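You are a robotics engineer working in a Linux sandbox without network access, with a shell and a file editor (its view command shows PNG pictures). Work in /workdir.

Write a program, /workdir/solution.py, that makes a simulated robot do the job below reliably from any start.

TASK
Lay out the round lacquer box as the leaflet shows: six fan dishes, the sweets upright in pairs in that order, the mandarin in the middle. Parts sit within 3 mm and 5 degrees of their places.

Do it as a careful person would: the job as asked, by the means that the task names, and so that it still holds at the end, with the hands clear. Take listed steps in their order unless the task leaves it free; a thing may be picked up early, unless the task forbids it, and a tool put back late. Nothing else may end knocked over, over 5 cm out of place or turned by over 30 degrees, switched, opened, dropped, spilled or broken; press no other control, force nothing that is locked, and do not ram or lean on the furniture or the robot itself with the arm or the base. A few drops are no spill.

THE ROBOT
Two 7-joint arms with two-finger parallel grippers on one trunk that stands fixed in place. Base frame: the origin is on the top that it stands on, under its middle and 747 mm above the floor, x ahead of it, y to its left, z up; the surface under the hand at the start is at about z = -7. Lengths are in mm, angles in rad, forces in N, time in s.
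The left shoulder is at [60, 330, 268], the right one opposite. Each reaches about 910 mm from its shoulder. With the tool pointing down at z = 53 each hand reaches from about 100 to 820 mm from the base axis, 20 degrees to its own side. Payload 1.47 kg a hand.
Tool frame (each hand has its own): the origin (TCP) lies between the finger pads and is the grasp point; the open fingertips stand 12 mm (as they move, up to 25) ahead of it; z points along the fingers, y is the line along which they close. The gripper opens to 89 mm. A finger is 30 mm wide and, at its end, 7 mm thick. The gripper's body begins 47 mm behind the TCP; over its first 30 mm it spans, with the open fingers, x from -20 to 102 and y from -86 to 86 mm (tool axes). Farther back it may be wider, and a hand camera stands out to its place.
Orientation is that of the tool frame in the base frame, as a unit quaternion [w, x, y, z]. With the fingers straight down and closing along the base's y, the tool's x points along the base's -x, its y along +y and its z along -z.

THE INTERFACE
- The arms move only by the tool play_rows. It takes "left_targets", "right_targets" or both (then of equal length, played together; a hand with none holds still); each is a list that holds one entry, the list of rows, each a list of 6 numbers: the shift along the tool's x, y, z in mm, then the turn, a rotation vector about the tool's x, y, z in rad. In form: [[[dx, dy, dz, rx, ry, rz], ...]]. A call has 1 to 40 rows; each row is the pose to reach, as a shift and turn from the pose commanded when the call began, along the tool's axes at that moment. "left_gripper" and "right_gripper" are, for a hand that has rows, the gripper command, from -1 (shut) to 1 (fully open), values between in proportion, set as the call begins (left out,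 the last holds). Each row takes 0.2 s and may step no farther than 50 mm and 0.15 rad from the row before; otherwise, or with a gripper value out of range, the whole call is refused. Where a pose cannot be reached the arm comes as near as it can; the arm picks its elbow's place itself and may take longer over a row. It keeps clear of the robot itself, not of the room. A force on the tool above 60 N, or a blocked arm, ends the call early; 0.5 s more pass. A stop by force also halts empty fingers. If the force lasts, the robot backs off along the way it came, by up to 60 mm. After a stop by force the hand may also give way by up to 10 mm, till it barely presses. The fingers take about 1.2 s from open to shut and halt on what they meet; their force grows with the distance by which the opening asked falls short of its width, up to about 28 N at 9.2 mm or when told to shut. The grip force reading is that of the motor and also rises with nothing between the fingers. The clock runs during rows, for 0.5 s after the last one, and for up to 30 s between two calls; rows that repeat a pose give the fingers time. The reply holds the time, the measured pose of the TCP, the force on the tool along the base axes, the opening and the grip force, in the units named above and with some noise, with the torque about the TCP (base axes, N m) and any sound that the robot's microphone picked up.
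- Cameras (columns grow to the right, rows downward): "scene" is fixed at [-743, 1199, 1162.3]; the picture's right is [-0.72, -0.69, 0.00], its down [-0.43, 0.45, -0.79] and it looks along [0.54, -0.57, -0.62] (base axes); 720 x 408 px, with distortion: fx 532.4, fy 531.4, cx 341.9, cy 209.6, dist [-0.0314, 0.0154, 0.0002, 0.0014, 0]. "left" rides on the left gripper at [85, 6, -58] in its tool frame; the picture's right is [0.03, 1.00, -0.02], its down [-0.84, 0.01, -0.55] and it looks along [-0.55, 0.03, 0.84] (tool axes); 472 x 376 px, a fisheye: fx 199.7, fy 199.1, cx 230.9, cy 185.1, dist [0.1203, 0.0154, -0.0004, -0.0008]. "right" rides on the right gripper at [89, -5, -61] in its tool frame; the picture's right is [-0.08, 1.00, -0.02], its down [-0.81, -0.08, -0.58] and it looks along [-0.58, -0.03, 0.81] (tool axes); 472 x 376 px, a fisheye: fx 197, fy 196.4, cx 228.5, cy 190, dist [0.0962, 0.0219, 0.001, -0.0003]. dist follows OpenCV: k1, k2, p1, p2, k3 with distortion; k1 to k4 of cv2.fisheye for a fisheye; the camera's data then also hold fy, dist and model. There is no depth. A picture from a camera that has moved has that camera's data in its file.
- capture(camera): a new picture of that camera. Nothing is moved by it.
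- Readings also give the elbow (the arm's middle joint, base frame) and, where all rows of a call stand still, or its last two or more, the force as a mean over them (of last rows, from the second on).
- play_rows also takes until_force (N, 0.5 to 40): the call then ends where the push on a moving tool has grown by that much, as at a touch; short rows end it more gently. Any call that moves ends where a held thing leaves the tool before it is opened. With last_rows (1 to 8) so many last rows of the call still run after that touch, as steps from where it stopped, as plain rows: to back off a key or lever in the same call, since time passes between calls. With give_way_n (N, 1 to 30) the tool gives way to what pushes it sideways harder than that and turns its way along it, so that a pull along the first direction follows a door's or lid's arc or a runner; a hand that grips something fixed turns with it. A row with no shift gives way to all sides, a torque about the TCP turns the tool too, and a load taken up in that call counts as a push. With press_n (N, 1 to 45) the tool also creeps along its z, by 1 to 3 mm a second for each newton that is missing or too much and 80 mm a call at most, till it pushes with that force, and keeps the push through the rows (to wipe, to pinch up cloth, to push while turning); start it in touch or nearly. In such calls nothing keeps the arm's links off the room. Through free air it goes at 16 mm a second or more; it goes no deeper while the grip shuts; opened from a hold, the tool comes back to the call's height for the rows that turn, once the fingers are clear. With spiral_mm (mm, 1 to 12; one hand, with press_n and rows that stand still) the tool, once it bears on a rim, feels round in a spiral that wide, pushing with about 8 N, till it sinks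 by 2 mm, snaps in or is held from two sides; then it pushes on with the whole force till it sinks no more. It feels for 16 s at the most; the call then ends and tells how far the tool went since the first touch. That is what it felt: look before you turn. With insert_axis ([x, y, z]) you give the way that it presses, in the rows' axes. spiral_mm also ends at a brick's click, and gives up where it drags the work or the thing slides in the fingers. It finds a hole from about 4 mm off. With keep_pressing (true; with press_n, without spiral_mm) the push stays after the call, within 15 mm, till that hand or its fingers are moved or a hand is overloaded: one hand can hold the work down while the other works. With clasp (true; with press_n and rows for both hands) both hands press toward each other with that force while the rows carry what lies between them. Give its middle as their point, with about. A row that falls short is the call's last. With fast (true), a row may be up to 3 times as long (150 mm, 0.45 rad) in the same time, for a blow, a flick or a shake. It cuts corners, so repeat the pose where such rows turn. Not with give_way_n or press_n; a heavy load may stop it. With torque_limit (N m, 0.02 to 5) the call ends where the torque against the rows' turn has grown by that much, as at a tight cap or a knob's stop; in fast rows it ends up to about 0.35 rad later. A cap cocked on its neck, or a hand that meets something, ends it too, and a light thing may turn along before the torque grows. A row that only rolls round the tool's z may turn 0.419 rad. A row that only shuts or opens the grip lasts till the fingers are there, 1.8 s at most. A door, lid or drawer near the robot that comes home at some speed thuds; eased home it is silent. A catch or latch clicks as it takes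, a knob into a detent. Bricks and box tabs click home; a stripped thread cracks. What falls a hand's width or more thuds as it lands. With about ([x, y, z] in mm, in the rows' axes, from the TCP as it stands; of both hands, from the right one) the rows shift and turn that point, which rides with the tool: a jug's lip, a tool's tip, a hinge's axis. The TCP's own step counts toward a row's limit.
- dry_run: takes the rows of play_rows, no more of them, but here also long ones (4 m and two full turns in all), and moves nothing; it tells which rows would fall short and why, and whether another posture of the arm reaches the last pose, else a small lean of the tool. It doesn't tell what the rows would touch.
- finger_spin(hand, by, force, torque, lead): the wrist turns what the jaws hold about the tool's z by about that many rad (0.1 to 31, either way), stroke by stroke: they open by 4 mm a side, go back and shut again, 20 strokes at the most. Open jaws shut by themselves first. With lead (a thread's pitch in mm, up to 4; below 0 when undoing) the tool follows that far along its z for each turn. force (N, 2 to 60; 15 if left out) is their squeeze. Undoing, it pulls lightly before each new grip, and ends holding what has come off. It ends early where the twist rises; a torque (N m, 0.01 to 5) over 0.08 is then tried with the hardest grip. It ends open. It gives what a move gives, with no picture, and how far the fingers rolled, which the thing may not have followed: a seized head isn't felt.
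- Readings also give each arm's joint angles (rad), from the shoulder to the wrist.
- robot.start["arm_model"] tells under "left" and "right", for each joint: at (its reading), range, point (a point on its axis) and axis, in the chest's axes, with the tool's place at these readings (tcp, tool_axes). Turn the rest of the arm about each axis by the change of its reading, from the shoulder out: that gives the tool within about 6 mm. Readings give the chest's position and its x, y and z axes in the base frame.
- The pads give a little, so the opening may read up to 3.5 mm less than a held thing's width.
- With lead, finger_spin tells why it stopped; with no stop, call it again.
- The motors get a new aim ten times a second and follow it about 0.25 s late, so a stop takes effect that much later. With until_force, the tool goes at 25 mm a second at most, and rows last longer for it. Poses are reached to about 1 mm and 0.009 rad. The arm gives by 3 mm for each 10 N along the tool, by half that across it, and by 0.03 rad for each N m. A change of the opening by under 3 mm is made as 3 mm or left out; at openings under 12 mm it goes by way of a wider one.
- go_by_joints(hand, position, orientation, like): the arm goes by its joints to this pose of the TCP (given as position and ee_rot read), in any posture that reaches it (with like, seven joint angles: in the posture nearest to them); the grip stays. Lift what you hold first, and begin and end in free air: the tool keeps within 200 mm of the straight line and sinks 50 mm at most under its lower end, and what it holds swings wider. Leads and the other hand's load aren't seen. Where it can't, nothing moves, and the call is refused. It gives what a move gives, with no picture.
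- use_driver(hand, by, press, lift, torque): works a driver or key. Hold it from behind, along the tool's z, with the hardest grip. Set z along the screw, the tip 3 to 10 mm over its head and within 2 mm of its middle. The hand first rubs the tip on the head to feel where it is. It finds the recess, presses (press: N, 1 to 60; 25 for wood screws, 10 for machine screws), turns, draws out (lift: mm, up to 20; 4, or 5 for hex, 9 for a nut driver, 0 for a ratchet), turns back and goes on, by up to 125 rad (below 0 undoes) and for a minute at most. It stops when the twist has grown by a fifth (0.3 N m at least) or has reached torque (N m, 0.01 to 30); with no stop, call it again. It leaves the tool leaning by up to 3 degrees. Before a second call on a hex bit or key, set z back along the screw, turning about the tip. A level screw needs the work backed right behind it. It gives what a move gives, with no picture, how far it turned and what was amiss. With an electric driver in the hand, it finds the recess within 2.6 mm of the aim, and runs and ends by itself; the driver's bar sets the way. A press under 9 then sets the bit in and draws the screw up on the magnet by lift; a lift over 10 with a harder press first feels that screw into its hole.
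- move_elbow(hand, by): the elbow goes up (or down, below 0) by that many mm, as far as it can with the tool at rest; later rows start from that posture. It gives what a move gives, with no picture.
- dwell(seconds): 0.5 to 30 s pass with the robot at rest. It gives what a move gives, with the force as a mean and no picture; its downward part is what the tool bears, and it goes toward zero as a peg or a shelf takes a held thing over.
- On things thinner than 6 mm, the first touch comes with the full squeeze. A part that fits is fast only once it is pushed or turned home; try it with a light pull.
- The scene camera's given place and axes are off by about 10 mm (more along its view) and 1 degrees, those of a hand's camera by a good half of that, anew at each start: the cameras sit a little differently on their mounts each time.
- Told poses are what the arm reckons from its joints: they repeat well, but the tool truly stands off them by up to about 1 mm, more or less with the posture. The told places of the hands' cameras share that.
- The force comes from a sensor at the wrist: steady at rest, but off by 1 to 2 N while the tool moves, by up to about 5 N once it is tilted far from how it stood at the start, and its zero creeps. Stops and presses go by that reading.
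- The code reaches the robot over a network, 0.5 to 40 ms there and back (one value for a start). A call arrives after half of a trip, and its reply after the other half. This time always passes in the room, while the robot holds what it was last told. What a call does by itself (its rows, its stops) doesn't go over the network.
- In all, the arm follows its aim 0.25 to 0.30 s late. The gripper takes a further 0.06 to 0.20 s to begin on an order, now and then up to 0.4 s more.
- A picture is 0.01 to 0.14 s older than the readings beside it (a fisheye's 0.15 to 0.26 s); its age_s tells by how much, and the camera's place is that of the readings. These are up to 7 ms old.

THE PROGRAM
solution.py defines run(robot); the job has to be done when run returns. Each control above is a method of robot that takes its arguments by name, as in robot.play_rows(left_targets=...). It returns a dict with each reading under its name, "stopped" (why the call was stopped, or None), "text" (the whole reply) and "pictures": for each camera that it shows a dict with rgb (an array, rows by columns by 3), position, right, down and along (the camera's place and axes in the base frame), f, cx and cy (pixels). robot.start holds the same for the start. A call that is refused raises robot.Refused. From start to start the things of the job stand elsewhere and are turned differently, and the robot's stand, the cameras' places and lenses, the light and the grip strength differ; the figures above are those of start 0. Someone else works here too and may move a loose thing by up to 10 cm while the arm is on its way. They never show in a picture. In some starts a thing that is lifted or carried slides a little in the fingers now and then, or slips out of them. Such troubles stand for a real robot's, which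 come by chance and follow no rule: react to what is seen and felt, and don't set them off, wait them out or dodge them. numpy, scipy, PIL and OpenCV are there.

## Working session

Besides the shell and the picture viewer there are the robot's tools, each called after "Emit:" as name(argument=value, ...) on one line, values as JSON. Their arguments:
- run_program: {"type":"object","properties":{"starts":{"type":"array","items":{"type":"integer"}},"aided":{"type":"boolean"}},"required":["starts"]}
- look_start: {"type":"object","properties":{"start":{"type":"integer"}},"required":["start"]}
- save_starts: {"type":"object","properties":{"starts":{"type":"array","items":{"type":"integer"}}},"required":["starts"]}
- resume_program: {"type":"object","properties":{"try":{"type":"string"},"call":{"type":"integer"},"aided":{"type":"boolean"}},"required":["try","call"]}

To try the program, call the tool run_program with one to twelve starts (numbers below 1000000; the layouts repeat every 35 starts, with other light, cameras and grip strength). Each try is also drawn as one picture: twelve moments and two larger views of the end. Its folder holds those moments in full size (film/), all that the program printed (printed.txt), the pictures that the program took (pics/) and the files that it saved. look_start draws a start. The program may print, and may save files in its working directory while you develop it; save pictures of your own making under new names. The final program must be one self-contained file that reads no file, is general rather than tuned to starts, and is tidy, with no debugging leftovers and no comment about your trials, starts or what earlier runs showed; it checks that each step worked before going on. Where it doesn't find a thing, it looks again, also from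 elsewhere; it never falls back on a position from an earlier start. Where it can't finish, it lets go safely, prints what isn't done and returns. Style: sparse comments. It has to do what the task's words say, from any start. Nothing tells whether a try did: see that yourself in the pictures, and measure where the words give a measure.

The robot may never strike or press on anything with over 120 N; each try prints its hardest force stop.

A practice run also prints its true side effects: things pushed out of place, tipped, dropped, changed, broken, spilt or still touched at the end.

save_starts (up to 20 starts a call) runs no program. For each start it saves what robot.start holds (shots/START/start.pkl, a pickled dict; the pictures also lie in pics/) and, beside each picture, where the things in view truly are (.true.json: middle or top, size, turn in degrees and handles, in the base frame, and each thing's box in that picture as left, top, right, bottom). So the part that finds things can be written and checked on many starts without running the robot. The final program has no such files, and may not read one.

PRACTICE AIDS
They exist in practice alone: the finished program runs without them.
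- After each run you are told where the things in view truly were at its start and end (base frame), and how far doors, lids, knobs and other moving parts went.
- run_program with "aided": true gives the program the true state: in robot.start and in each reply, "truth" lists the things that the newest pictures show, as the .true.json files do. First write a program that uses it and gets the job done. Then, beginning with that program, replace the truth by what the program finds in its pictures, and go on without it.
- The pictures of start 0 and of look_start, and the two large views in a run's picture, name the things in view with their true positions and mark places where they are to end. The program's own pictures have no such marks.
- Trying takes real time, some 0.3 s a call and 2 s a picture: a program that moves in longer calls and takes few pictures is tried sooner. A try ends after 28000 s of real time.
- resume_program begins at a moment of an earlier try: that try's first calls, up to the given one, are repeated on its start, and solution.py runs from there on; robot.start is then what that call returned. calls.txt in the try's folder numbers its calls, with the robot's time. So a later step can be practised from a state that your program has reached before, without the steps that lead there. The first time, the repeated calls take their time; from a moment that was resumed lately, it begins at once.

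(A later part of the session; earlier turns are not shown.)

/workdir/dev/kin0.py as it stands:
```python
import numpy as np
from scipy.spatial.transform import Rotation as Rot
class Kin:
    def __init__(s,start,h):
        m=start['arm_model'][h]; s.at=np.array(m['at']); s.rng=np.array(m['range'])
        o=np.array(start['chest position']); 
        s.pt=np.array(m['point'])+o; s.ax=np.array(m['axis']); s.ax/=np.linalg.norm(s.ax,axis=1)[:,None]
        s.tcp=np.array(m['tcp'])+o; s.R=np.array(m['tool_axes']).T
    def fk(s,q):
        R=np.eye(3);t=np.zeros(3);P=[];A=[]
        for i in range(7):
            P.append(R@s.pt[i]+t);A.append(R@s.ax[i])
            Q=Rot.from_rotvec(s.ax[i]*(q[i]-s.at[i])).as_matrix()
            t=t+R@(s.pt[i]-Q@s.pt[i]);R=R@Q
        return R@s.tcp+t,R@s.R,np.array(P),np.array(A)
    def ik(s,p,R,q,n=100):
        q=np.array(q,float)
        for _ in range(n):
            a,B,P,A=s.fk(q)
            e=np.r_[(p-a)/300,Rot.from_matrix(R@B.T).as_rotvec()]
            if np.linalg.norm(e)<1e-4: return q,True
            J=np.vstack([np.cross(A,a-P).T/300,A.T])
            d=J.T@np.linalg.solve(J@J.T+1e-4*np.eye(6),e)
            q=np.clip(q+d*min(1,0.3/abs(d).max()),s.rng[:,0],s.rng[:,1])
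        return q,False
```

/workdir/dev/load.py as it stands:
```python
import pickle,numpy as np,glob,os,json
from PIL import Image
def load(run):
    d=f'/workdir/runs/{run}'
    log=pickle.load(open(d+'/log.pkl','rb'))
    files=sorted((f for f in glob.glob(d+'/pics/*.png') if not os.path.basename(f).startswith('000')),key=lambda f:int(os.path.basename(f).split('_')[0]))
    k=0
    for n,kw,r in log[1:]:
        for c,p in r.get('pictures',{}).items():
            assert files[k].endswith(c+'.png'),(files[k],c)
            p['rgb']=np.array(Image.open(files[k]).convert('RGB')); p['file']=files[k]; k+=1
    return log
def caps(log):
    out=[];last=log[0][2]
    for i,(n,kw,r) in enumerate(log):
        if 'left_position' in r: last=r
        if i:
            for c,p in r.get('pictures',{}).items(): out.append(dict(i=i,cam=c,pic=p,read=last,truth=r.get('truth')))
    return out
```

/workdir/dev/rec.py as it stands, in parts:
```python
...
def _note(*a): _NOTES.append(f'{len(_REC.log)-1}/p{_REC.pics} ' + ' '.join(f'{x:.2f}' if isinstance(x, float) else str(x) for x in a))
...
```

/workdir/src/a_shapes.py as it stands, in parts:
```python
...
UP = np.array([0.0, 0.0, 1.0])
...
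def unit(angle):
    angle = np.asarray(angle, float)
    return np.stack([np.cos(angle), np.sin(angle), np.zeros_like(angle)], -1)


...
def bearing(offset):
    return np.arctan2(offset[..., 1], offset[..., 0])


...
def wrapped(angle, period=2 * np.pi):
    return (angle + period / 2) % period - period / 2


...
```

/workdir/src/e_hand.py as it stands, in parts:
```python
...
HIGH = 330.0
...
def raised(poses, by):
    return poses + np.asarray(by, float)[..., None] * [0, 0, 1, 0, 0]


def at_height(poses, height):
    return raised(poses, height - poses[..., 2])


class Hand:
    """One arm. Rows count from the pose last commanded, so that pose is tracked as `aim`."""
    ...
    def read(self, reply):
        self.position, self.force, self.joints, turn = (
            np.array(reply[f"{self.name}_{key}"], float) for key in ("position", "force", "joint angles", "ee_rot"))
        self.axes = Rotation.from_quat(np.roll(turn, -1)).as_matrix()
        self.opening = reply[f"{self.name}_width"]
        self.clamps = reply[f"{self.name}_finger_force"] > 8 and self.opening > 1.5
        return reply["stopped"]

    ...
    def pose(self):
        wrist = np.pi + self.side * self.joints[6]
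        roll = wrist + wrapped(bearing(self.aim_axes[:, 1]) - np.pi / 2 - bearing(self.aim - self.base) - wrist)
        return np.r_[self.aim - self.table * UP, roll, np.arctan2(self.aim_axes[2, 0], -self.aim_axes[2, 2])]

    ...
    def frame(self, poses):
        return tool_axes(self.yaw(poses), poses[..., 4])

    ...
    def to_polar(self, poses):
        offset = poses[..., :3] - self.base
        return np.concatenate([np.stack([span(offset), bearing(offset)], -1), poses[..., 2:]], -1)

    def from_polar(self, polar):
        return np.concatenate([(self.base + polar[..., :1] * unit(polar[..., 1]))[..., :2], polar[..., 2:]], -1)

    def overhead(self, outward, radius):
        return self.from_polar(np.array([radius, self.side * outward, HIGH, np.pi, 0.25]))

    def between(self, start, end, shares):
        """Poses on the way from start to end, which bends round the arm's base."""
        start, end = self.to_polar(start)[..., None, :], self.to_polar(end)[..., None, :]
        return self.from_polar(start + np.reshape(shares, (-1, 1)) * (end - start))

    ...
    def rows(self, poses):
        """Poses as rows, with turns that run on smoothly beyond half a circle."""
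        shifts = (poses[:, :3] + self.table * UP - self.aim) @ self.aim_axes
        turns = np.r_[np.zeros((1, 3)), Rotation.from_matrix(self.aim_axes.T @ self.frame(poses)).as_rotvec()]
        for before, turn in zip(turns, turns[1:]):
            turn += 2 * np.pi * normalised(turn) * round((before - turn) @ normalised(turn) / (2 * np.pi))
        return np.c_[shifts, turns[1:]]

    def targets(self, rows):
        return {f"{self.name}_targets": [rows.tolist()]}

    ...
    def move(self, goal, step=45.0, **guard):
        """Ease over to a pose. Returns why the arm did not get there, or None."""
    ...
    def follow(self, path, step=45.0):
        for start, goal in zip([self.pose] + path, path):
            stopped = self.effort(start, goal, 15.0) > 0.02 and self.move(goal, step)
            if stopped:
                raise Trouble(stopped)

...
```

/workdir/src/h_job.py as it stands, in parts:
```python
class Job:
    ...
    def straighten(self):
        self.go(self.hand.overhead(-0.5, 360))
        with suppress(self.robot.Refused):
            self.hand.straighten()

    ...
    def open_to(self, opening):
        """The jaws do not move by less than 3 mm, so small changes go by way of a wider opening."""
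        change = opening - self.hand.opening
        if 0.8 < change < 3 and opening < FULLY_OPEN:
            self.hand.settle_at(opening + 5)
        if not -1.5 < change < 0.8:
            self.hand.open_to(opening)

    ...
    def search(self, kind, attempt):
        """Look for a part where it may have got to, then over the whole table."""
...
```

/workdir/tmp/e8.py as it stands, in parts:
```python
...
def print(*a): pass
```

```bash
cd /workdir && cat > tmp/w2.py <<'E'
exec(open('/workdir/dev/off.py').read())
from kin0 import Kin
st=pickle.load(open('/workdir/shots/0/start.pkl','rb'))
K=Kin(st,'right'); h=Hand(types.SimpleNamespace(start=st),'right')
for z in(35,120,250,330):
  for r in(110,200,300,400,480):
    p=h.from_polar(np.array([r,0,z,1.57,0]))
    q,ok=K.ik(p[:3],h.frame(p),[0,0,0,2.2,2.9,-1.0,1.57],300)
    print(z,r,ok,q,K.fk(q)[2][[3,4]].ravel())
E
python tmp/w2.py; python - <<'E'
import sys; sys.path.insert(0,'/workdir/dev')
from load import *
L=load('025_start24')
for i,(n,k,r) in enumerate(L):
    if n=='go_by_joints': print(i,[L[j][2].get('clock') for j in (i-1,i)],L[i-1][2][k['hand']+'_joint angles'],r.get('text','')[:200],r[k['hand']+'_joint angles'])
for i in (262,263,293): print(L[i][2]['text'])
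E
```

```text
35 110 True [ 0.73 -0.32 -0.5   3.01  2.78 -0.44 -1.  ] [  41.47 -380.78  560.87  233.82 -288.75  281.83]
35 200 False [-0.5   0.03  0.51  2.68  3.05 -0.44 -1.52] [ 121.08 -334.04  559.46  336.12 -326.23  281.92]
35 300 True [-0.16  0.29  0.2   2.32  3.04 -0.55 -1.45] [ 192.46 -341.45  534.51  435.51 -321.22  281.83]
35 400 True [-0.31  0.57  0.43  1.91  2.8  -0.73 -1.25] [ 255.79 -370.12  488.85  532.17 -306.16  281.83]
35 480 True [-0.32  0.83  0.53  1.51  2.66 -0.93 -1.2 ] [ 303.38 -381.83  431.72  611.02 -302.93  281.83]
120 110 True [ 0.72 -0.69 -0.41  2.93  2.81 -0.89 -0.96] [ -38.43 -445.4   524.31  232.21 -286.38  366.83]
120 200 True [ 0.52 -0.25 -0.43  2.62  2.99 -0.76 -1.36] [  47.65 -362.69  563.75  334.4  -314.41  366.83]
120 300 False [-0.54  0.11  0.58  2.27  3.05 -0.78 -1.47] [ 139.7  -344.65  554.59  435.68 -322.78  366.83]
120 400 True [-0.22  0.4   0.29  1.86  3.   -0.9  -1.44] [ 220.04 -350.97  518.32  535.36 -320.05  366.83]
120 480 True [-0.27  0.69  0.45  1.45  2.82 -1.08 -1.33] [ 281.06 -368.1   463.96  613.87 -312.09  366.84]
250 110 True [ 0.78 -0.86 -0.31  2.63  2.9  -1.36 -0.95] [ -63.91 -475.23  496.59  231.76 -285.73  496.83]
250 200 True [ 0.6  -0.47 -0.4   2.39  2.95 -1.2  -1.26] [  -2.33 -398.17  551.12  332.43 -306.97  496.83]
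250 300 False [ 0.82 -0.1  -0.76  2.06  3.05 -1.16 -1.48] [  91.89 -349.14  563.48  435.7  -322.99  496.84]
250 400 True [-0.25  0.27  0.31  1.65  3.05 -1.24 -1.49] [ 187.54 -345.64  536.69  535.77 -323.85  496.83]
250 480 True [-0.18  0.6   0.32  1.18  2.96 -1.39 -1.45] [ 265.81 -350.27  482.35  615.44 -320.61  496.83]
330 110 True [ 0.81 -0.83 -0.28  2.39  2.94 -1.57 -0.95] [ -55.83 -472.95  502.2   231.76 -285.74  576.83]
330 200 True [ 0.64 -0.49 -0.39  2.17  2.96 -1.43 -1.25] [  -4.46 -402.39  549.6   332.23 -306.35  576.83]
330 300 False [ 0.78 -0.13 -0.7   1.85  3.05 -1.39 -1.47] [  85.95 -352.11  563.86  435.62 -322.21  576.83]
330 400 True [-0.25  0.27  0.33  1.42  3.05 -1.46 -1.49] [ 187.51 -344.77  536.75  535.79 -324.09  576.83]
330 480 False [-0.07  0.67  0.18  0.8   3.03 -1.66 -1.51] [ 283.14 -336.67  465.16  615.9  -325.5   576.86]
292 [538.9, 542.4] [-1.663, 0.857, 2.471, 2.344, -0.609, 1.318, 0.531] clock: 542.4
left_position: [375.7, 157.5, 324.7]
left_ee_rot: [0.034, 0.961, -0.246, 0.122]
left_force: [0.6, -0.9, 0.7]
left_torque: [0.16, 0.1, 0.0]
left_width: 66.2
left_finger_force: 0.1
left_joi [0.485, -0.616, 0.009, 2.388, 0.014, 1.117, -0.014]
left hand would fall short: row 22, 23 (row 22: the arm would meet the other arm; short by 31.0 mm and 0.0 rad; no clear posture reaches the last pose from here)
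right hand would fall short: row 30 (row 30: the arm would meet the robot's body; short by 11.0 mm and 0.0 rad; no clear posture reaches the last pose from here; it does with the tool turned by [0.07, 0.192, -0.157] rad about the base axes)
left hand would fall short: row 16 (row 16: the arm would meet the other arm; short by 25.0 mm and 0.0 rad; another posture of the arm reaches the last pose)
```

```bash
cd /workdir && cat > tmp/e9.py <<'E'
def _pose(self):
    w = self.joints[4] if self.joints[5] < 0 and abs(self.joints[4]) > 1.6 else 0
    wrist = np.pi + self.side * (self.joints[6] + w)
    roll = wrist + wrapped(bearing(self.aim_axes[:, 1]) - np.pi / 2 - bearing(self.aim - self.base) - wrist)
    return np.r_[self.aim - self.table * UP, roll, np.arctan2(self.aim_axes[2, 0], -self.aim_axes[2, 2])]
Hand.pose = property(_pose)
def _lay(self):
    np.set_printoptions(precision=2)
    for hand in self.hands: hand.follow([at_height(hand.pose, HIGH), hand.rest])
    h = self.hand = self.hands[0]
    P = lambda r, az, z, roll, t=0: h.from_polar(np.array([r, az, z, roll, t], float))
    def byj(like):
        turn = np.roll(Rotation.from_matrix(h.aim_axes).as_quat(), 1)
        try: h.read(self.robot.go_by_joints(hand=h.name, position=h.aim.tolist(), orientation=turn.tolist(), like=like))
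        except self.robot.Refused as e: _note('REFUSED', e)
        _note('BYJ', h.joints, h.pose)
    def mv(p):
        s = h.move(p); _note('MV', h.to_polar(p), h.joints, s)
    for w in (1, -1):
        mv(P(280, 0, 330, np.pi - w * 1.3))
        byj([w * 1.4, -0.6, -w * 1.0, 2.0, w * 2.5, -1.4, -w * 1.2])
        mv(P(260, 0, 150, np.pi - w * 1.3))
        for op in (41, 73):
            h.open_to(op)
            for tilt in (0, 0.35):
                out = []
                for d in np.arange(-0.6, 2.8, 0.3):
                    roll = np.pi - w * d; rs = np.arange(230, 70, -5)
                    poses = np.array([P(260, 0, 150, np.pi - w * (1.3 + d) / 2), P(260, 0, 150, roll, tilt), P(260, 0, 40, roll, tilt)] + [P(r, 0, 40, roll, tilt) for r in rs])
                    t = self.robot.dry_run(**h.targets(h.rows(poses)))['text']; m = re.search(r"fall short: row (\d+)[^(]*\(row \d+: ([^;]*)", t)
                    out.append(f'{d:.1f}:' + (f'{230 - 5 * (int(m[1]) - 5)}{m[2].split()[-1][:4]}' if m else 'ok'))
                _note('MAP', w, op, tilt, *out)
        for r, az, z, d in ((180, 0, 130, 0.3), (180, 0.8, 130, 0.3), (180, -0.8, 130, 1.0), (260, 0, 130, 3.0), (260, 0, 130, 5.0), (400, 1.0, 130, 2.0), (400, -1.1, 300, 0.5), (200, 0, 130, 0.2), (450, 1.0, 130, 4.0), (200, 0, 130, 0.2), (280, 0, 330, 1.3)):
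            if abs(h.to_polar(h.pose)[1] - az) > 1.5: mv(P(250, 0, 300, h.pose[3]))
            mv(P(r, az, z, np.pi - w * d))
        byj([0, -0.6, 0, 2.4, 0, 1.2, w * 1.3])
    h.follow([at_height(h.pose, HIGH), h.rest])
Job.lay_out = _lay
def _score(): return ''
_p2 = print
def print(*a): a[0].startswith('Not done') or _p2(*a)
E
./mk tmp/e9.py
```

```text
1889 solution.py
```

Emit:
run_program(starts=[4], aided=true)

```text
start 4: the program ran to its end; ended at 170 s after 144 calls; force stops 0; side effects: none; picture: runs/028_start4/film.png
truly, at the start (base frame, mm): round lacquer box middle [353.0, 191.0, 1.0], turned -86.0 degrees; fan dish middle [119.0, 209.0, 3.0], turned -63.0 degrees; fan dish middle [217.0, 511.0, 3.0], turned -114.0 degrees; fan dish middle [312.0, 419.0, 3.0], turned -82.0 degrees; fan dish middle [316.0, 566.0, 3.0], turned -103.0 degrees; fan dish middle [452.0, 431.0, 3.0], turned 158.0 degrees; fan dish middle [462.0, 536.0, 3.0], turned -106.0 degrees; sesame ball middle [114.0, -120.0, 9.0], turned 69.0 degrees; sesame ball middle [125.0, -68.0, 9.0], turned -82.0 degrees; green tea ball middle [200.0, -162.0, 9.0], turned 57.0 degrees; green tea ball middle [171.0, -115.0, 9.0], turned 178.0 degrees; cocoa cookie middle [302.0, -11.0, 4.0], turned 163.0 degrees; cocoa cookie middle [146.0, -155.0, 4.0], turned 146.0 degrees; rose coconut ball middle [334.0, -70.0, 9.0], turned 38.0 degrees; rose coconut ball middle [279.0, -142.0, 9.0], turned 98.0 degrees; almond cookie middle [241.0, -24.0, 4.0], turned 0.0 degrees
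truly, at the end (base frame, mm): round lacquer box middle [353.0, 191.0, 1.0], turned -86.0 degrees; fan dish middle [119.0, 209.0, 3.0], turned -63.0 degrees; fan dish middle [217.0, 511.0, 3.0], turned -114.0 degrees; fan dish middle [312.0, 419.0, 3.0], turned -82.0 degrees; fan dish middle [316.0, 566.0, 3.0], turned -103.0 degrees; fan dish middle [452.0, 431.0, 3.0], turned 158.0 degrees; fan dish middle [462.0, 536.0, 3.0], turned -106.0 degrees; sesame ball middle [114.0, -120.0, 9.0], turned 69.0 degrees; sesame ball middle [125.0, -68.0, 9.0], turned -82.0 degrees; green tea ball middle [200.0, -162.0, 9.0], turned 57.0 degrees; green tea ball middle [171.0, -115.0, 9.0], turned 178.0 degrees; cocoa cookie middle [302.0, -11.0, 4.0], turned 163.0 degrees; cocoa cookie middle [146.0, -155.0, 4.0], turned 146.0 degrees; rose coconut ball middle [334.0, -70.0, 9.0], turned 38.0 degrees; rose coconut ball middle [279.0, -142.0, 9.0], turned 98.0 degrees; almond cookie middle [241.0, -24.0, 4.0], turned 0.0 degrees

calls 145 pics 0 real 117 s, robot 116 s
```

```bash
cd /workdir && grep -v "STOP\|PRINT" runs/028_start4/notes.txt | sed -E 's/ +/ /g' | cut -c1-220
```

```text
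6/p0 MV [280. 0. 330. 1.84 0. ] [-0.41 -0.72 0.28 2.35 0.18 1.5 1.09] None
7/p0 BYJ [ 1.54 -0.55 -1.02 1.98 2.67 -1.49 -1.21] [ 340. -330.05 330.03 1.84 0. ]
8/p0 MV [260. 0. 150. 1.84 0. ] [ 1.56 -0.5 -1.25 2.44 2.55 -0.97 -1.12] None
21/p0 MAP 1 41 0 -0.6:130body -0.3:130body 0.0:130body 0.3:135body 0.6:125body 0.9:130body 1.2:150body 1.5:155body 1.8:155body 2.1:140body 2.4:130body 2.7:165body
33/p0 MAP 1 41 0.35 -0.6:175body -0.3:195body 0.0:205body 0.3:235body 0.6:210body 0.9:150body 1.2:160body 1.5:155body 1.8:145body 2.1:125body 2.4:125body 2.7:140body
46/p0 MAP 1 73 0 -0.6:130body -0.3:130body 0.0:130body 0.3:135body 0.6:125body 0.9:135body 1.2:155body 1.5:165body 1.8:160body 2.1:145body 2.4:130body 2.7:165body
58/p0 MAP 1 73 0.35 -0.6:175body -0.3:195body 0.0:205body 0.3:235body 0.6:210body 0.9:155body 1.2:170body 1.5:165body 1.8:150body 2.1:130body 2.4:125body 2.7:140body
59/p0 MV [180. 0. 130. 2.84 0. ] [ 1.49 -0.87 -0.98 2.79 2.34 -1.1 -1.68] None
60/p0 MV [180. 0.8 130. 2.84 0. ] [ 2.13 -0.7 -0.92 2.75 2.47 -0.98 -1.88] None
61/p0 MV [250. 0. 300. 2.84 0. ] [ 1.66 -0.85 -0.92 2.2 2.5 -1.55 -1.87] None
62/p0 MV [180. -0.8 130. 2.14 0. ] [ 0.68 -0.88 -0.99 2.79 2.34 -1.1 -0.99] None
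63/p0 MV [260. 0. 130. 0.14 0. ] [ 1.08 -0.07 -1.04 2.41 3.05 -0.78 -0.03] None
64/p0 MV [260. 0. 130. -1.86 0. ] [ 0.89 -0.06 -0.86 2.41 3.08 -0.78 1.94] None
66/p0 MV [400. 1. 130. 1.14 0. ] [ 3.06 -1.05 -1.57 2.03 2.04 -1.35 0.11] the arm fell short
67/p0 MV [250. 0. 300. 0.88 0. ] [ 1.66 -0.84 -0.92 2.2 2.51 -1.55 0.08] None
68/p0 MV [400. -1.1 300. 2.64 0. ] [ 1.1 -0.75 -1.52 1.61 2.39 -1.57 -1.95] None
69/p0 MV [200. 0. 130. 2.94 0. ] [ 1.42 -0.69 -1.01 2.7 2.43 -0.99 -1.97] None
70/p0 MV [450. 1. 130. -0.86 0. ] [ 3.06 -1.22 -1.52 1.93 1.92 -1.5 1.29] the arm fell short
71/p0 MV [200. 0. 130. 2.94 0. ] [ 1.71 -1.15 -1.11 2.77 2.15 -1.33 -1.58] None
72/p0 MV [280. 0. 330. 1.84 0. ] [ 1.67 -0.69 -1.02 2. 2.57 -1.55 -1.07] None
73/p0 BYJ [-0. -0.69 0. 2.36 0. 1.47 1.3 ] [ 340.12 -330.06 329.83 1.84 0. ]
74/p0 MV [280. 0. 330. 4.44 0. ] [ 0.67 -0.79 -0.44 2.34 -0.3 1.54 -0.94] None
75/p0 BYJ [-1.54 -0.55 1.03 1.97 -2.68 -1.49 1.21] [ 340.03 -329.95 329.95 4.44 0. ]
76/p0 MV [260. 0. 150. 4.44 0. ] [-1.57 -0.5 1.26 2.43 -2.55 -0.97 1.12] None
89/p0 MAP -1 41 0 -0.6:175body -0.3:160body 0.0:155body 0.3:135body 0.6:130body 0.9:130body 1.2:150body 1.5:155body 1.8:155body 2.1:145body 2.4:130body 2.7:165body
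101/p0 MAP -1 41 0.35 -0.6:235body -0.3:210body 0.0:195body 0.3:205body 0.6:175body 0.9:150body 1.2:160body 1.5:155body 1.8:145body 2.1:125body 2.4:115body 2.7:140body
114/p0 MAP -1 73 0 -0.6:175body -0.3:160body 0.0:155body 0.3:135body 0.6:130body 0.9:135body 1.2:160body 1.5:165body 1.8:170body 2.1:150body 2.4:130body 2.7:165body
126/p0 MAP -1 73 0.35 -0.6:235body -0.3:210body 0.0:195body 0.3:205body 0.6:175body 0.9:160body 1.2:170body 1.5:165body 1.8:150body 2.1:130body 2.4:120body 2.7:140body
127/p0 MV [180. 0. 130. 3.44 0. ] [-1.25 -0.64 0.88 2.74 -2.53 -0.94 1.97] None
128/p0 MV [180. 0.8 130. 3.44 0. ] [-0.45 -0.64 0.88 2.74 -2.54 -0.93 1.98] None
129/p0 MV [250. 0. 300. 3.44 0. ] [-1.09 -0.43 0.77 2.14 -2.84 -1.33 2.4 ] None
130/p0 MV [180. -0.8 130. 4.14 0. ] [-1.23 -0.33 0.34 2.68 -2.99 -0.78 1.92] None
131/p0 MV [260. 0. 130. 6.14 0. ] [-0.99 -0.07 0.95 2.41 -3.06 -0.77 0.05] None
132/p0 MV [260. 0. 130. 8.14 0. ] [-0.87 -0.06 0.84 2.41 -3.08 -0.77 -1.93] None
133/p0 MV [400. 1. 130. 5.14 0. ] [-1.19 -0.97 1.65 1.97 -2.11 -1.28 0.23] None
134/p0 MV [250. 0. 300. 5.14 0. ] [-1.58 -0.76 0.92 2.19 -2.56 -1.5 0.28] None
135/p0 MV [400. -1.1 300. 3.64 0. ] [-3.05 -0.55 1.61 1.68 -2.58 -1.44 1.91] the arm fell short
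136/p0 MV [200. 0. 130. 3.34 0. ] [-1.5 -0.79 1.04 2.71 -2.36 -1.06 1.86] None
138/p0 MV [450. 1. 130. 7.14 0. ] [-1.64 -0.64 2.39 1.63 -2.65 -1.07 -1.25] None
140/p0 MV [200. 0. 130. 3.34 0. ] [-1.68 -1.09 1.1 2.76 -2.18 -1.29 1.62] None
141/p0 MV [280. 0. 330. 4.44 0. ] [-1.68 -0.7 1.02 2. -2.56 -1.56 1.05] None
142/p0 BYJ [ 0.03 -0.68 -0.02 2.35 -0.01 1.47 -1.28] [ 340. -330.01 330.11 4.44 0. ]
```

View /workdir/runs/028_start4/film.png

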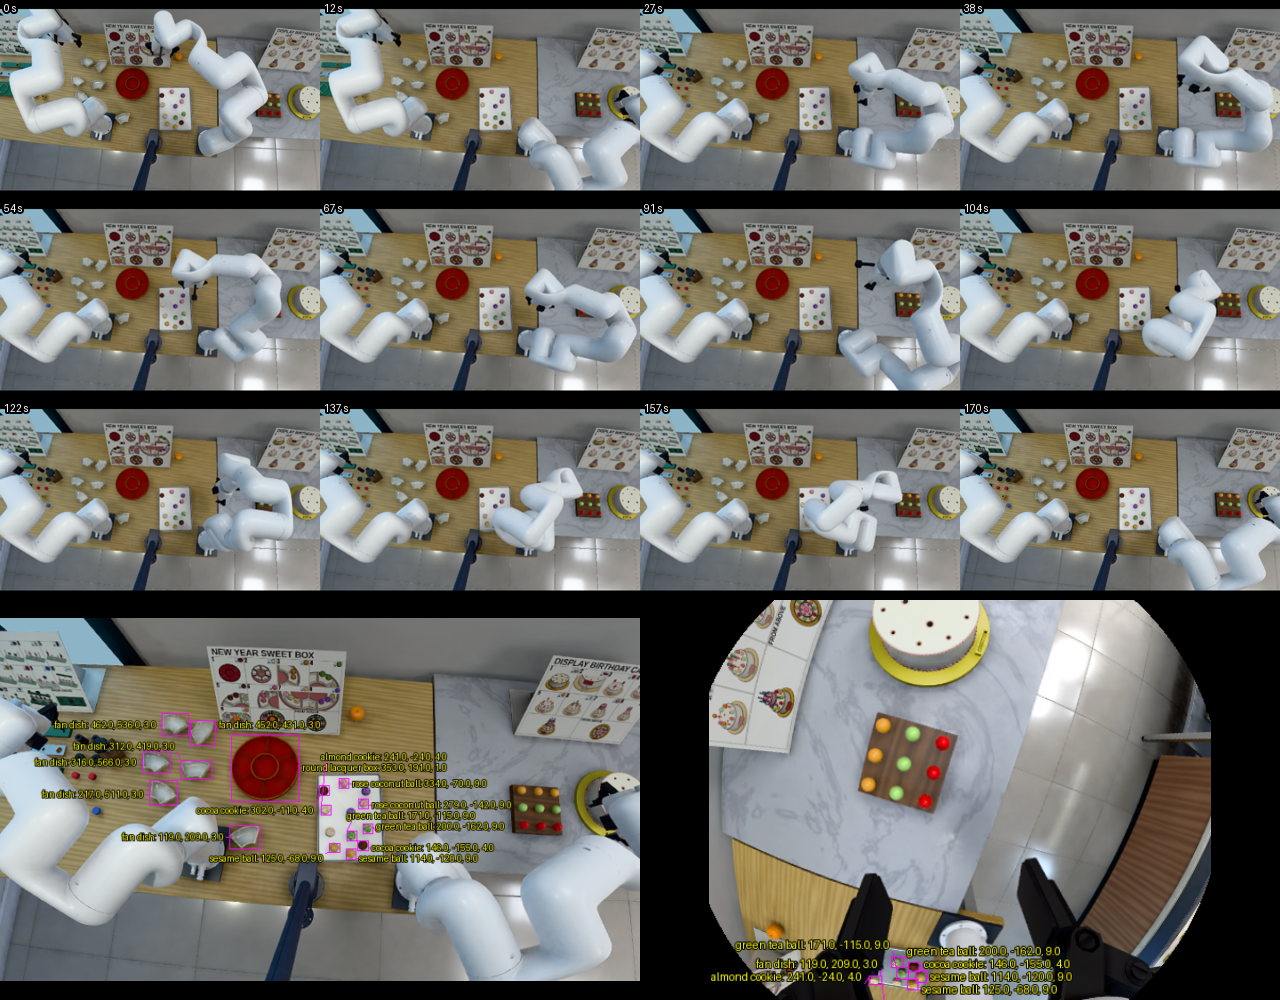

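```bash
cd /workdir && cat > tmp/e10.py <<'E'
def _lay(self):
    b = next(t for t in self.robot.start['truth'] if 'lacquer' in t['name'])['centre']
    part = int(np.argmin([np.hypot(b[0] - x, b[1] - y) for x, y in ((345, 169), (287, -109), (323, -45), (293, -293))]))
    for hand in self.hands: hand.follow([at_height(hand.pose, HIGH), hand.rest])
    h = self.hand = self.hands[part % 2]; o = self.hands[1 - part % 2]; out = []
    h.follow([h.overhead(-0.5, 360)]); h.straighten()
    def scan(tag, centre, az, z, roll, tilt, op, r0):
        rs = np.arange(r0, r0 - 170, -5.); P = centre + rs[:, None] * unit(az) + z * UP
        line = np.c_[P, np.full(len(P), roll), np.full(len(P), tilt)]
        up = raised(line[0], 80)
        poses = np.r_[h.between(h.pose, up, np.linspace(0, 1, 7)[1:]), line]
        t = self.robot.dry_run(**h.targets(h.rows(poses)))['text']; m = re.search(r"fall short: row (\d+)[^(]*\(row \d+: ([^;]*)", t)
        out.append((h.name, tag, op, az, z, roll, tilt, line, int(m[1]) - 7 if m else None, m and m[2]))
    for op in (20, 73):
        h.open_to(op)
        if part < 2:
            for z, tilt, roll in product((40, 100) if op == 73 else (40,), (-0.5, -0.35, -0.2, 0.0, 0.2, 0.35, 0.5, 0.65, 0.85), np.arange(0.3 + 0.15 * part, 6.0, 0.3)):
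                if np.cos(roll) * np.sign(tilt) > 0.15 or tilt == 0 and roll < 1.5: scan('own', h.base, -0.5 * h.side, z, roll, tilt, op, 250)
        else:
            for az, tilt, roll in product((0.3, 0.9, 1.4), (0, 0.5) if op == 73 else (-0.3, 0.8), np.arange(0.5, 6.0, 0.6)):
                scan('other', o.base, -az * o.side, 40, roll, tilt, op, 250)
            for az, roll in product((-0.8, 0.3), np.arange(0.5, 6.0, 0.6)):
                scan('mast', np.zeros(3), az * h.side, 40, roll, 0, op, 220)
    _pickle.dump(out, open('map.pkl', 'wb'))
Job.lay_out = _lay
def _score(): return ''
_p2 = print
def print(*a): a[0].startswith('Not done') or _p2(*a)
E
./mk tmp/e10.py
```

```text
1876 solution.py
```

Emit:
run_program(starts=[0,1,2,3], aided=true)

```text
start 0: the program ran to its end; ended at 33 s after 218 calls; force stops 0; side effects: none; picture: runs/029_start0/film.png
truly, at the start (base frame, mm): round lacquer box middle [345.0, 169.0, 4.0], turned -86.0 degrees; fan dish middle [201.0, 371.0, 5.0], turned 47.0 degrees; fan dish middle [167.0, 509.0, 5.0], turned -104.0 degrees; fan dish middle [321.0, 399.0, 5.0], turned -73.0 degrees; fan dish middle [307.0, 550.0, 5.0], turned -100.0 degrees; fan dish middle [436.0, 427.0, 5.0], turned -96.0 degrees; fan dish middle [550.0, 570.0, 5.0], turned -18.0 degrees; sesame ball middle [300.0, -17.0, 12.0], turned -140.0 degrees; green tea ball middle [146.0, -31.0, 12.0], turned 80.0 degrees; green tea ball middle [192.0, -21.0, 12.0], turned -65.0 degrees; cocoa cookie middle [132.0, -139.0, 7.0], turned -103.0 degrees; cocoa cookie middle [251.0, -41.0, 7.0], turned 94.0 degrees; rose coconut ball middle [293.0, -165.0, 12.0], turned 4.0 degrees; rose coconut ball middle [325.0, -93.0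, 12.0], turned -21.0 degrees; almond cookie middle [244.0, -151.0, 7.0], turned -132.0 degrees; almond cookie middle [220.0, -108.0, 7.0], turned -129.0 degrees
truly, at the end (base frame, mm): round lacquer box middle [345.0, 169.0, 4.0], turned -86.0 degrees; fan dish middle [201.0, 371.0, 5.0], turned 47.0 degrees; fan dish middle [167.0, 509.0, 5.0], turned -104.0 degrees; fan dish middle [321.0, 399.0, 5.0], turned -73.0 degrees; fan dish middle [307.0, 550.0, 5.0], turned -100.0 degrees; fan dish middle [436.0, 427.0, 5.0], turned -96.0 degrees; fan dish middle [550.0, 570.0, 5.0], turned -18.0 degrees; sesame ball middle [300.0, -17.0, 12.0], turned -140.0 degrees; sesame ball middle [110.0, -96.0, 12.0], turned 158.0 degrees; green tea ball middle [146.0, -31.0, 12.0], turned 80.0 degrees; green tea ball middle [192.0, -21.0, 12.0], turned -65.0 degrees; cocoa cookie middle [132.0, -139.0, 7.0], turned -103.0 degrees; cocoa cookie middle [251.0, -41.0, 7.0], turned 94.0 degrees; rose coconut ball middle [293.0, -165.0, 12.0], turned 4.0 degrees; almond cookie middle [244.0, -151.0, 7.0], turned -132.0 degrees; almond cookie middle [220.0, -108.0, 7.0], turned -129.0 degrees

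calls 219 pics 0 real 112 s, robot 112 s

start 1: the program ran to its end; ended at 35 s after 224 calls; force stops 0; side effects: none; picture: runs/029_start1/film.png
truly, at the start (base frame, mm): round lacquer box middle [287.0, -109.0, 7.0], turned -91.0 degrees; fan dish middle [140.0, 151.0, 8.0], turned 140.0 degrees; fan dish middle [202.0, 342.0, 8.0], turned -119.0 degrees; fan dish middle [321.0, 169.0, 8.0], turned -80.0 degrees; fan dish middle [327.0, 291.0, 8.0], turned -179.0 degrees; fan dish middle [427.0, 169.0, 8.0], turned -81.0 degrees; fan dish middle [575.0, 186.0, 8.0], turned 92.0 degrees; sesame ball middle [250.0, -357.0, 15.0], turned 77.0 degrees; sesame ball middle [366.0, -380.0, 15.0], turned 112.0 degrees; green tea ball middle [148.0, -422.0, 15.0], turned -80.0 degrees; green tea ball middle [298.0, -328.0, 15.0], turned 157.0 degrees; cocoa cookie middle [365.0, -321.0, 10.0], turned -64.0 degrees; cocoa cookie middle [231.0, -310.0, 10.0], turned -56.0 degrees; rose coconut ball middle [316.0, -369.0, 15.0], turned -43.0 degrees; rose coconut ball middle [171.0, -363.0, 15.0], turned 175.0 degrees; almond cookie middle [182.0, -305.0, 10.0], turned -169.0 degrees
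truly, at the end (base frame, mm): round lacquer box middle [287.0, -109.0, 7.0], turned -91.0 degrees; fan dish middle [140.0, 151.0, 8.0], turned 140.0 degrees; fan dish middle [202.0, 342.0, 8.0], turned -119.0 degrees; fan dish middle [321.0, 169.0, 8.0], turned -80.0 degrees; fan dish middle [327.0, 291.0, 8.0], turned -179.0 degrees; fan dish middle [427.0, 169.0, 8.0], turned -81.0 degrees; fan dish middle [575.0, 186.0, 8.0], turned 92.0 degrees; sesame ball middle [250.0, -357.0, 15.0], turned 77.0 degrees; sesame ball middle [366.0, -380.0, 15.0], turned 112.0 degrees; green tea ball middle [148.0, -422.0, 15.0], turned -80.0 degrees; green tea ball middle [298.0, -328.0, 15.0], turned 157.0 degrees; cocoa cookie middle [365.0, -321.0, 10.0], turned -64.0 degrees; cocoa cookie middle [231.0, -310.0, 10.0], turned -56.0 degrees; rose coconut ball middle [316.0, -369.0, 15.0], turned -43.0 degrees; rose coconut ball middle [171.0, -363.0, 15.0], turned 175.0 degrees; almond cookie middle [182.0, -305.0, 10.0], turned -169.0 degrees

calls 225 pics 0 real 115 s, robot 115 s

start 2: the program ran to its end; ended at 34 s after 171 calls; force stops 0; side effects: none; picture: runs/029_start2/film.png
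truly, at the start (base frame, mm): round lacquer box middle [323.0, -45.0, 8.0], turned 167.0 degrees; fan dish middle [130.0, 130.0, 9.0], turned -49.0 degrees; fan dish middle [212.0, 312.0, 9.0], turned -126.0 degrees; fan dish middle [301.0, 186.0, 9.0], turned -85.0 degrees; fan dish middle [346.0, 313.0, 9.0], turned -66.0 degrees; fan dish middle [437.0, 166.0, 9.0], turned -81.0 degrees; fan dish middle [452.0, 305.0, 9.0], turned -102.0 degrees; sesame ball middle [340.0, -343.0, 15.0], turned 69.0 degrees; sesame ball middle [393.0, -296.0, 15.0], turned 69.0 degrees; green tea ball middle [289.0, -333.0, 15.0], turned -120.0 degrees; green tea ball middle [358.0, -399.0, 15.0], turned -163.0 degrees; cocoa cookie middle [267.0, -283.0, 11.0], turned -110.0 degrees; cocoa cookie middle [425.0, -360.0, 11.0], turned -75.0 degrees; rose coconut ball middle [223.0, -264.0, 15.0], turned -23.0 degrees; rose coconut ball middle [196.0, -400.0, 15.0], turned -35.0 degrees; almond cookie middle [237.0, -353.0, 11.0], turned 64.0 degrees
truly, at the end (base frame, mm): round lacquer box middle [323.0, -45.0, 8.0], turned 167.0 degrees; fan dish middle [130.0, 130.0, 9.0], turned -49.0 degrees; fan dish middle [212.0, 312.0, 9.0], turned -126.0 degrees; fan dish middle [301.0, 186.0, 9.0], turned -85.0 degrees; fan dish middle [346.0, 313.0, 9.0], turned -66.0 degrees; fan dish middle [437.0, 166.0, 9.0], turned -81.0 degrees; fan dish middle [452.0, 305.0, 9.0], turned -102.0 degrees; sesame ball middle [340.0, -343.0, 15.0], turned 69.0 degrees; sesame ball middle [393.0, -296.0, 15.0], turned 69.0 degrees; green tea ball middle [289.0, -333.0, 15.0], turned -120.0 degrees; green tea ball middle [358.0, -399.0, 15.0], turned -163.0 degrees; cocoa cookie middle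 [267.0, -283.0, 11.0], turned -110.0 degrees; cocoa cookie middle [425.0, -360.0, 11.0], turned -75.0 degrees; rose coconut ball middle [223.0, -264.0, 15.0], turned -23.0 degrees; rose coconut ball middle [196.0, -400.0, 15.0], turned -35.0 degrees; almond cookie middle [237.0, -353.0, 11.0], turned 64.0 degrees

calls 172 pics 0 real 99 s, robot 99 s

start 3: the program ran to its end; ended at 33 s after 171 calls; force stops 0; side effects: none; picture: runs/029_start3/film.png
truly, at the start (base frame, mm): round lacquer box middle [293.0, -293.0, 8.0], turned -96.0 degrees; fan dish middle [219.0, -77.0, 10.0], turned 107.0 degrees; fan dish middle [185.0, 82.0, 10.0], turned 154.0 degrees; fan dish middle [65.0, -151.0, 10.0], turned 116.0 degrees; fan dish middle [314.0, 95.0, 10.0], turned -86.0 degrees; fan dish middle [347.0, -44.0, 10.0], turned -104.0 degrees; fan dish middle [499.0, 119.0, 10.0], turned -92.0 degrees; sesame ball middle [322.0, -540.0, 16.0], turned -81.0 degrees; sesame ball middle [274.0, -633.0, 16.0], turned 7.0 degrees; green tea ball middle [416.0, -478.0, 16.0], turned -2.0 degrees; green tea ball middle [385.0, -550.0, 16.0], turned 6.0 degrees; cocoa cookie middle [254.0, -548.0, 11.0], turned -70.0 degrees; cocoa cookie middle [388.0, -623.0, 11.0], turned 103.0 degrees; rose coconut ball middle [204.0, -563.0, 16.0], turned -144.0 degrees; rose coconut ball middle [287.0, -472.0, 16.0], turned 151.0 degrees; almond cookie middle [206.0, -608.0, 11.0], turned -37.0 degrees
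truly, at the end (base frame, mm): round lacquer box middle [293.0, -293.0, 8.0], turned -96.0 degrees; fan dish middle [219.0, -77.0, 10.0], turned 107.0 degrees; fan dish middle [185.0, 82.0, 10.0], turned 154.0 degrees; fan dish middle [65.0, -151.0, 10.0], turned 116.0 degrees; fan dish middle [314.0, 95.0, 10.0], turned -86.0 degrees; fan dish middle [347.0, -44.0, 10.0], turned -104.0 degrees; fan dish middle [499.0, 119.0, 10.0], turned -92.0 degrees; sesame ball middle [322.0, -540.0, 16.0], turned -81.0 degrees; sesame ball middle [274.0, -633.0, 16.0], turned 7.0 degrees; green tea ball middle [416.0, -478.0, 16.0], turned -2.0 degrees; green tea ball middle [385.0, -550.0, 16.0], turned 6.0 degrees; cocoa cookie middle [254.0, -548.0, 11.0], turned -70.0 degrees; cocoa cookie middle [388.0, -623.0, 11.0], turned 103.0 degrees; rose coconut ball middle [204.0, -563.0, 16.0], turned -144.0 degrees; rose coconut ball middle [287.0, -472.0, 16.0], turned 151.0 degrees; almond cookie middle [206.0, -608.0, 11.0], turned -37.0 degrees

calls 172 pics 0 real 101 s, robot 101 s
```

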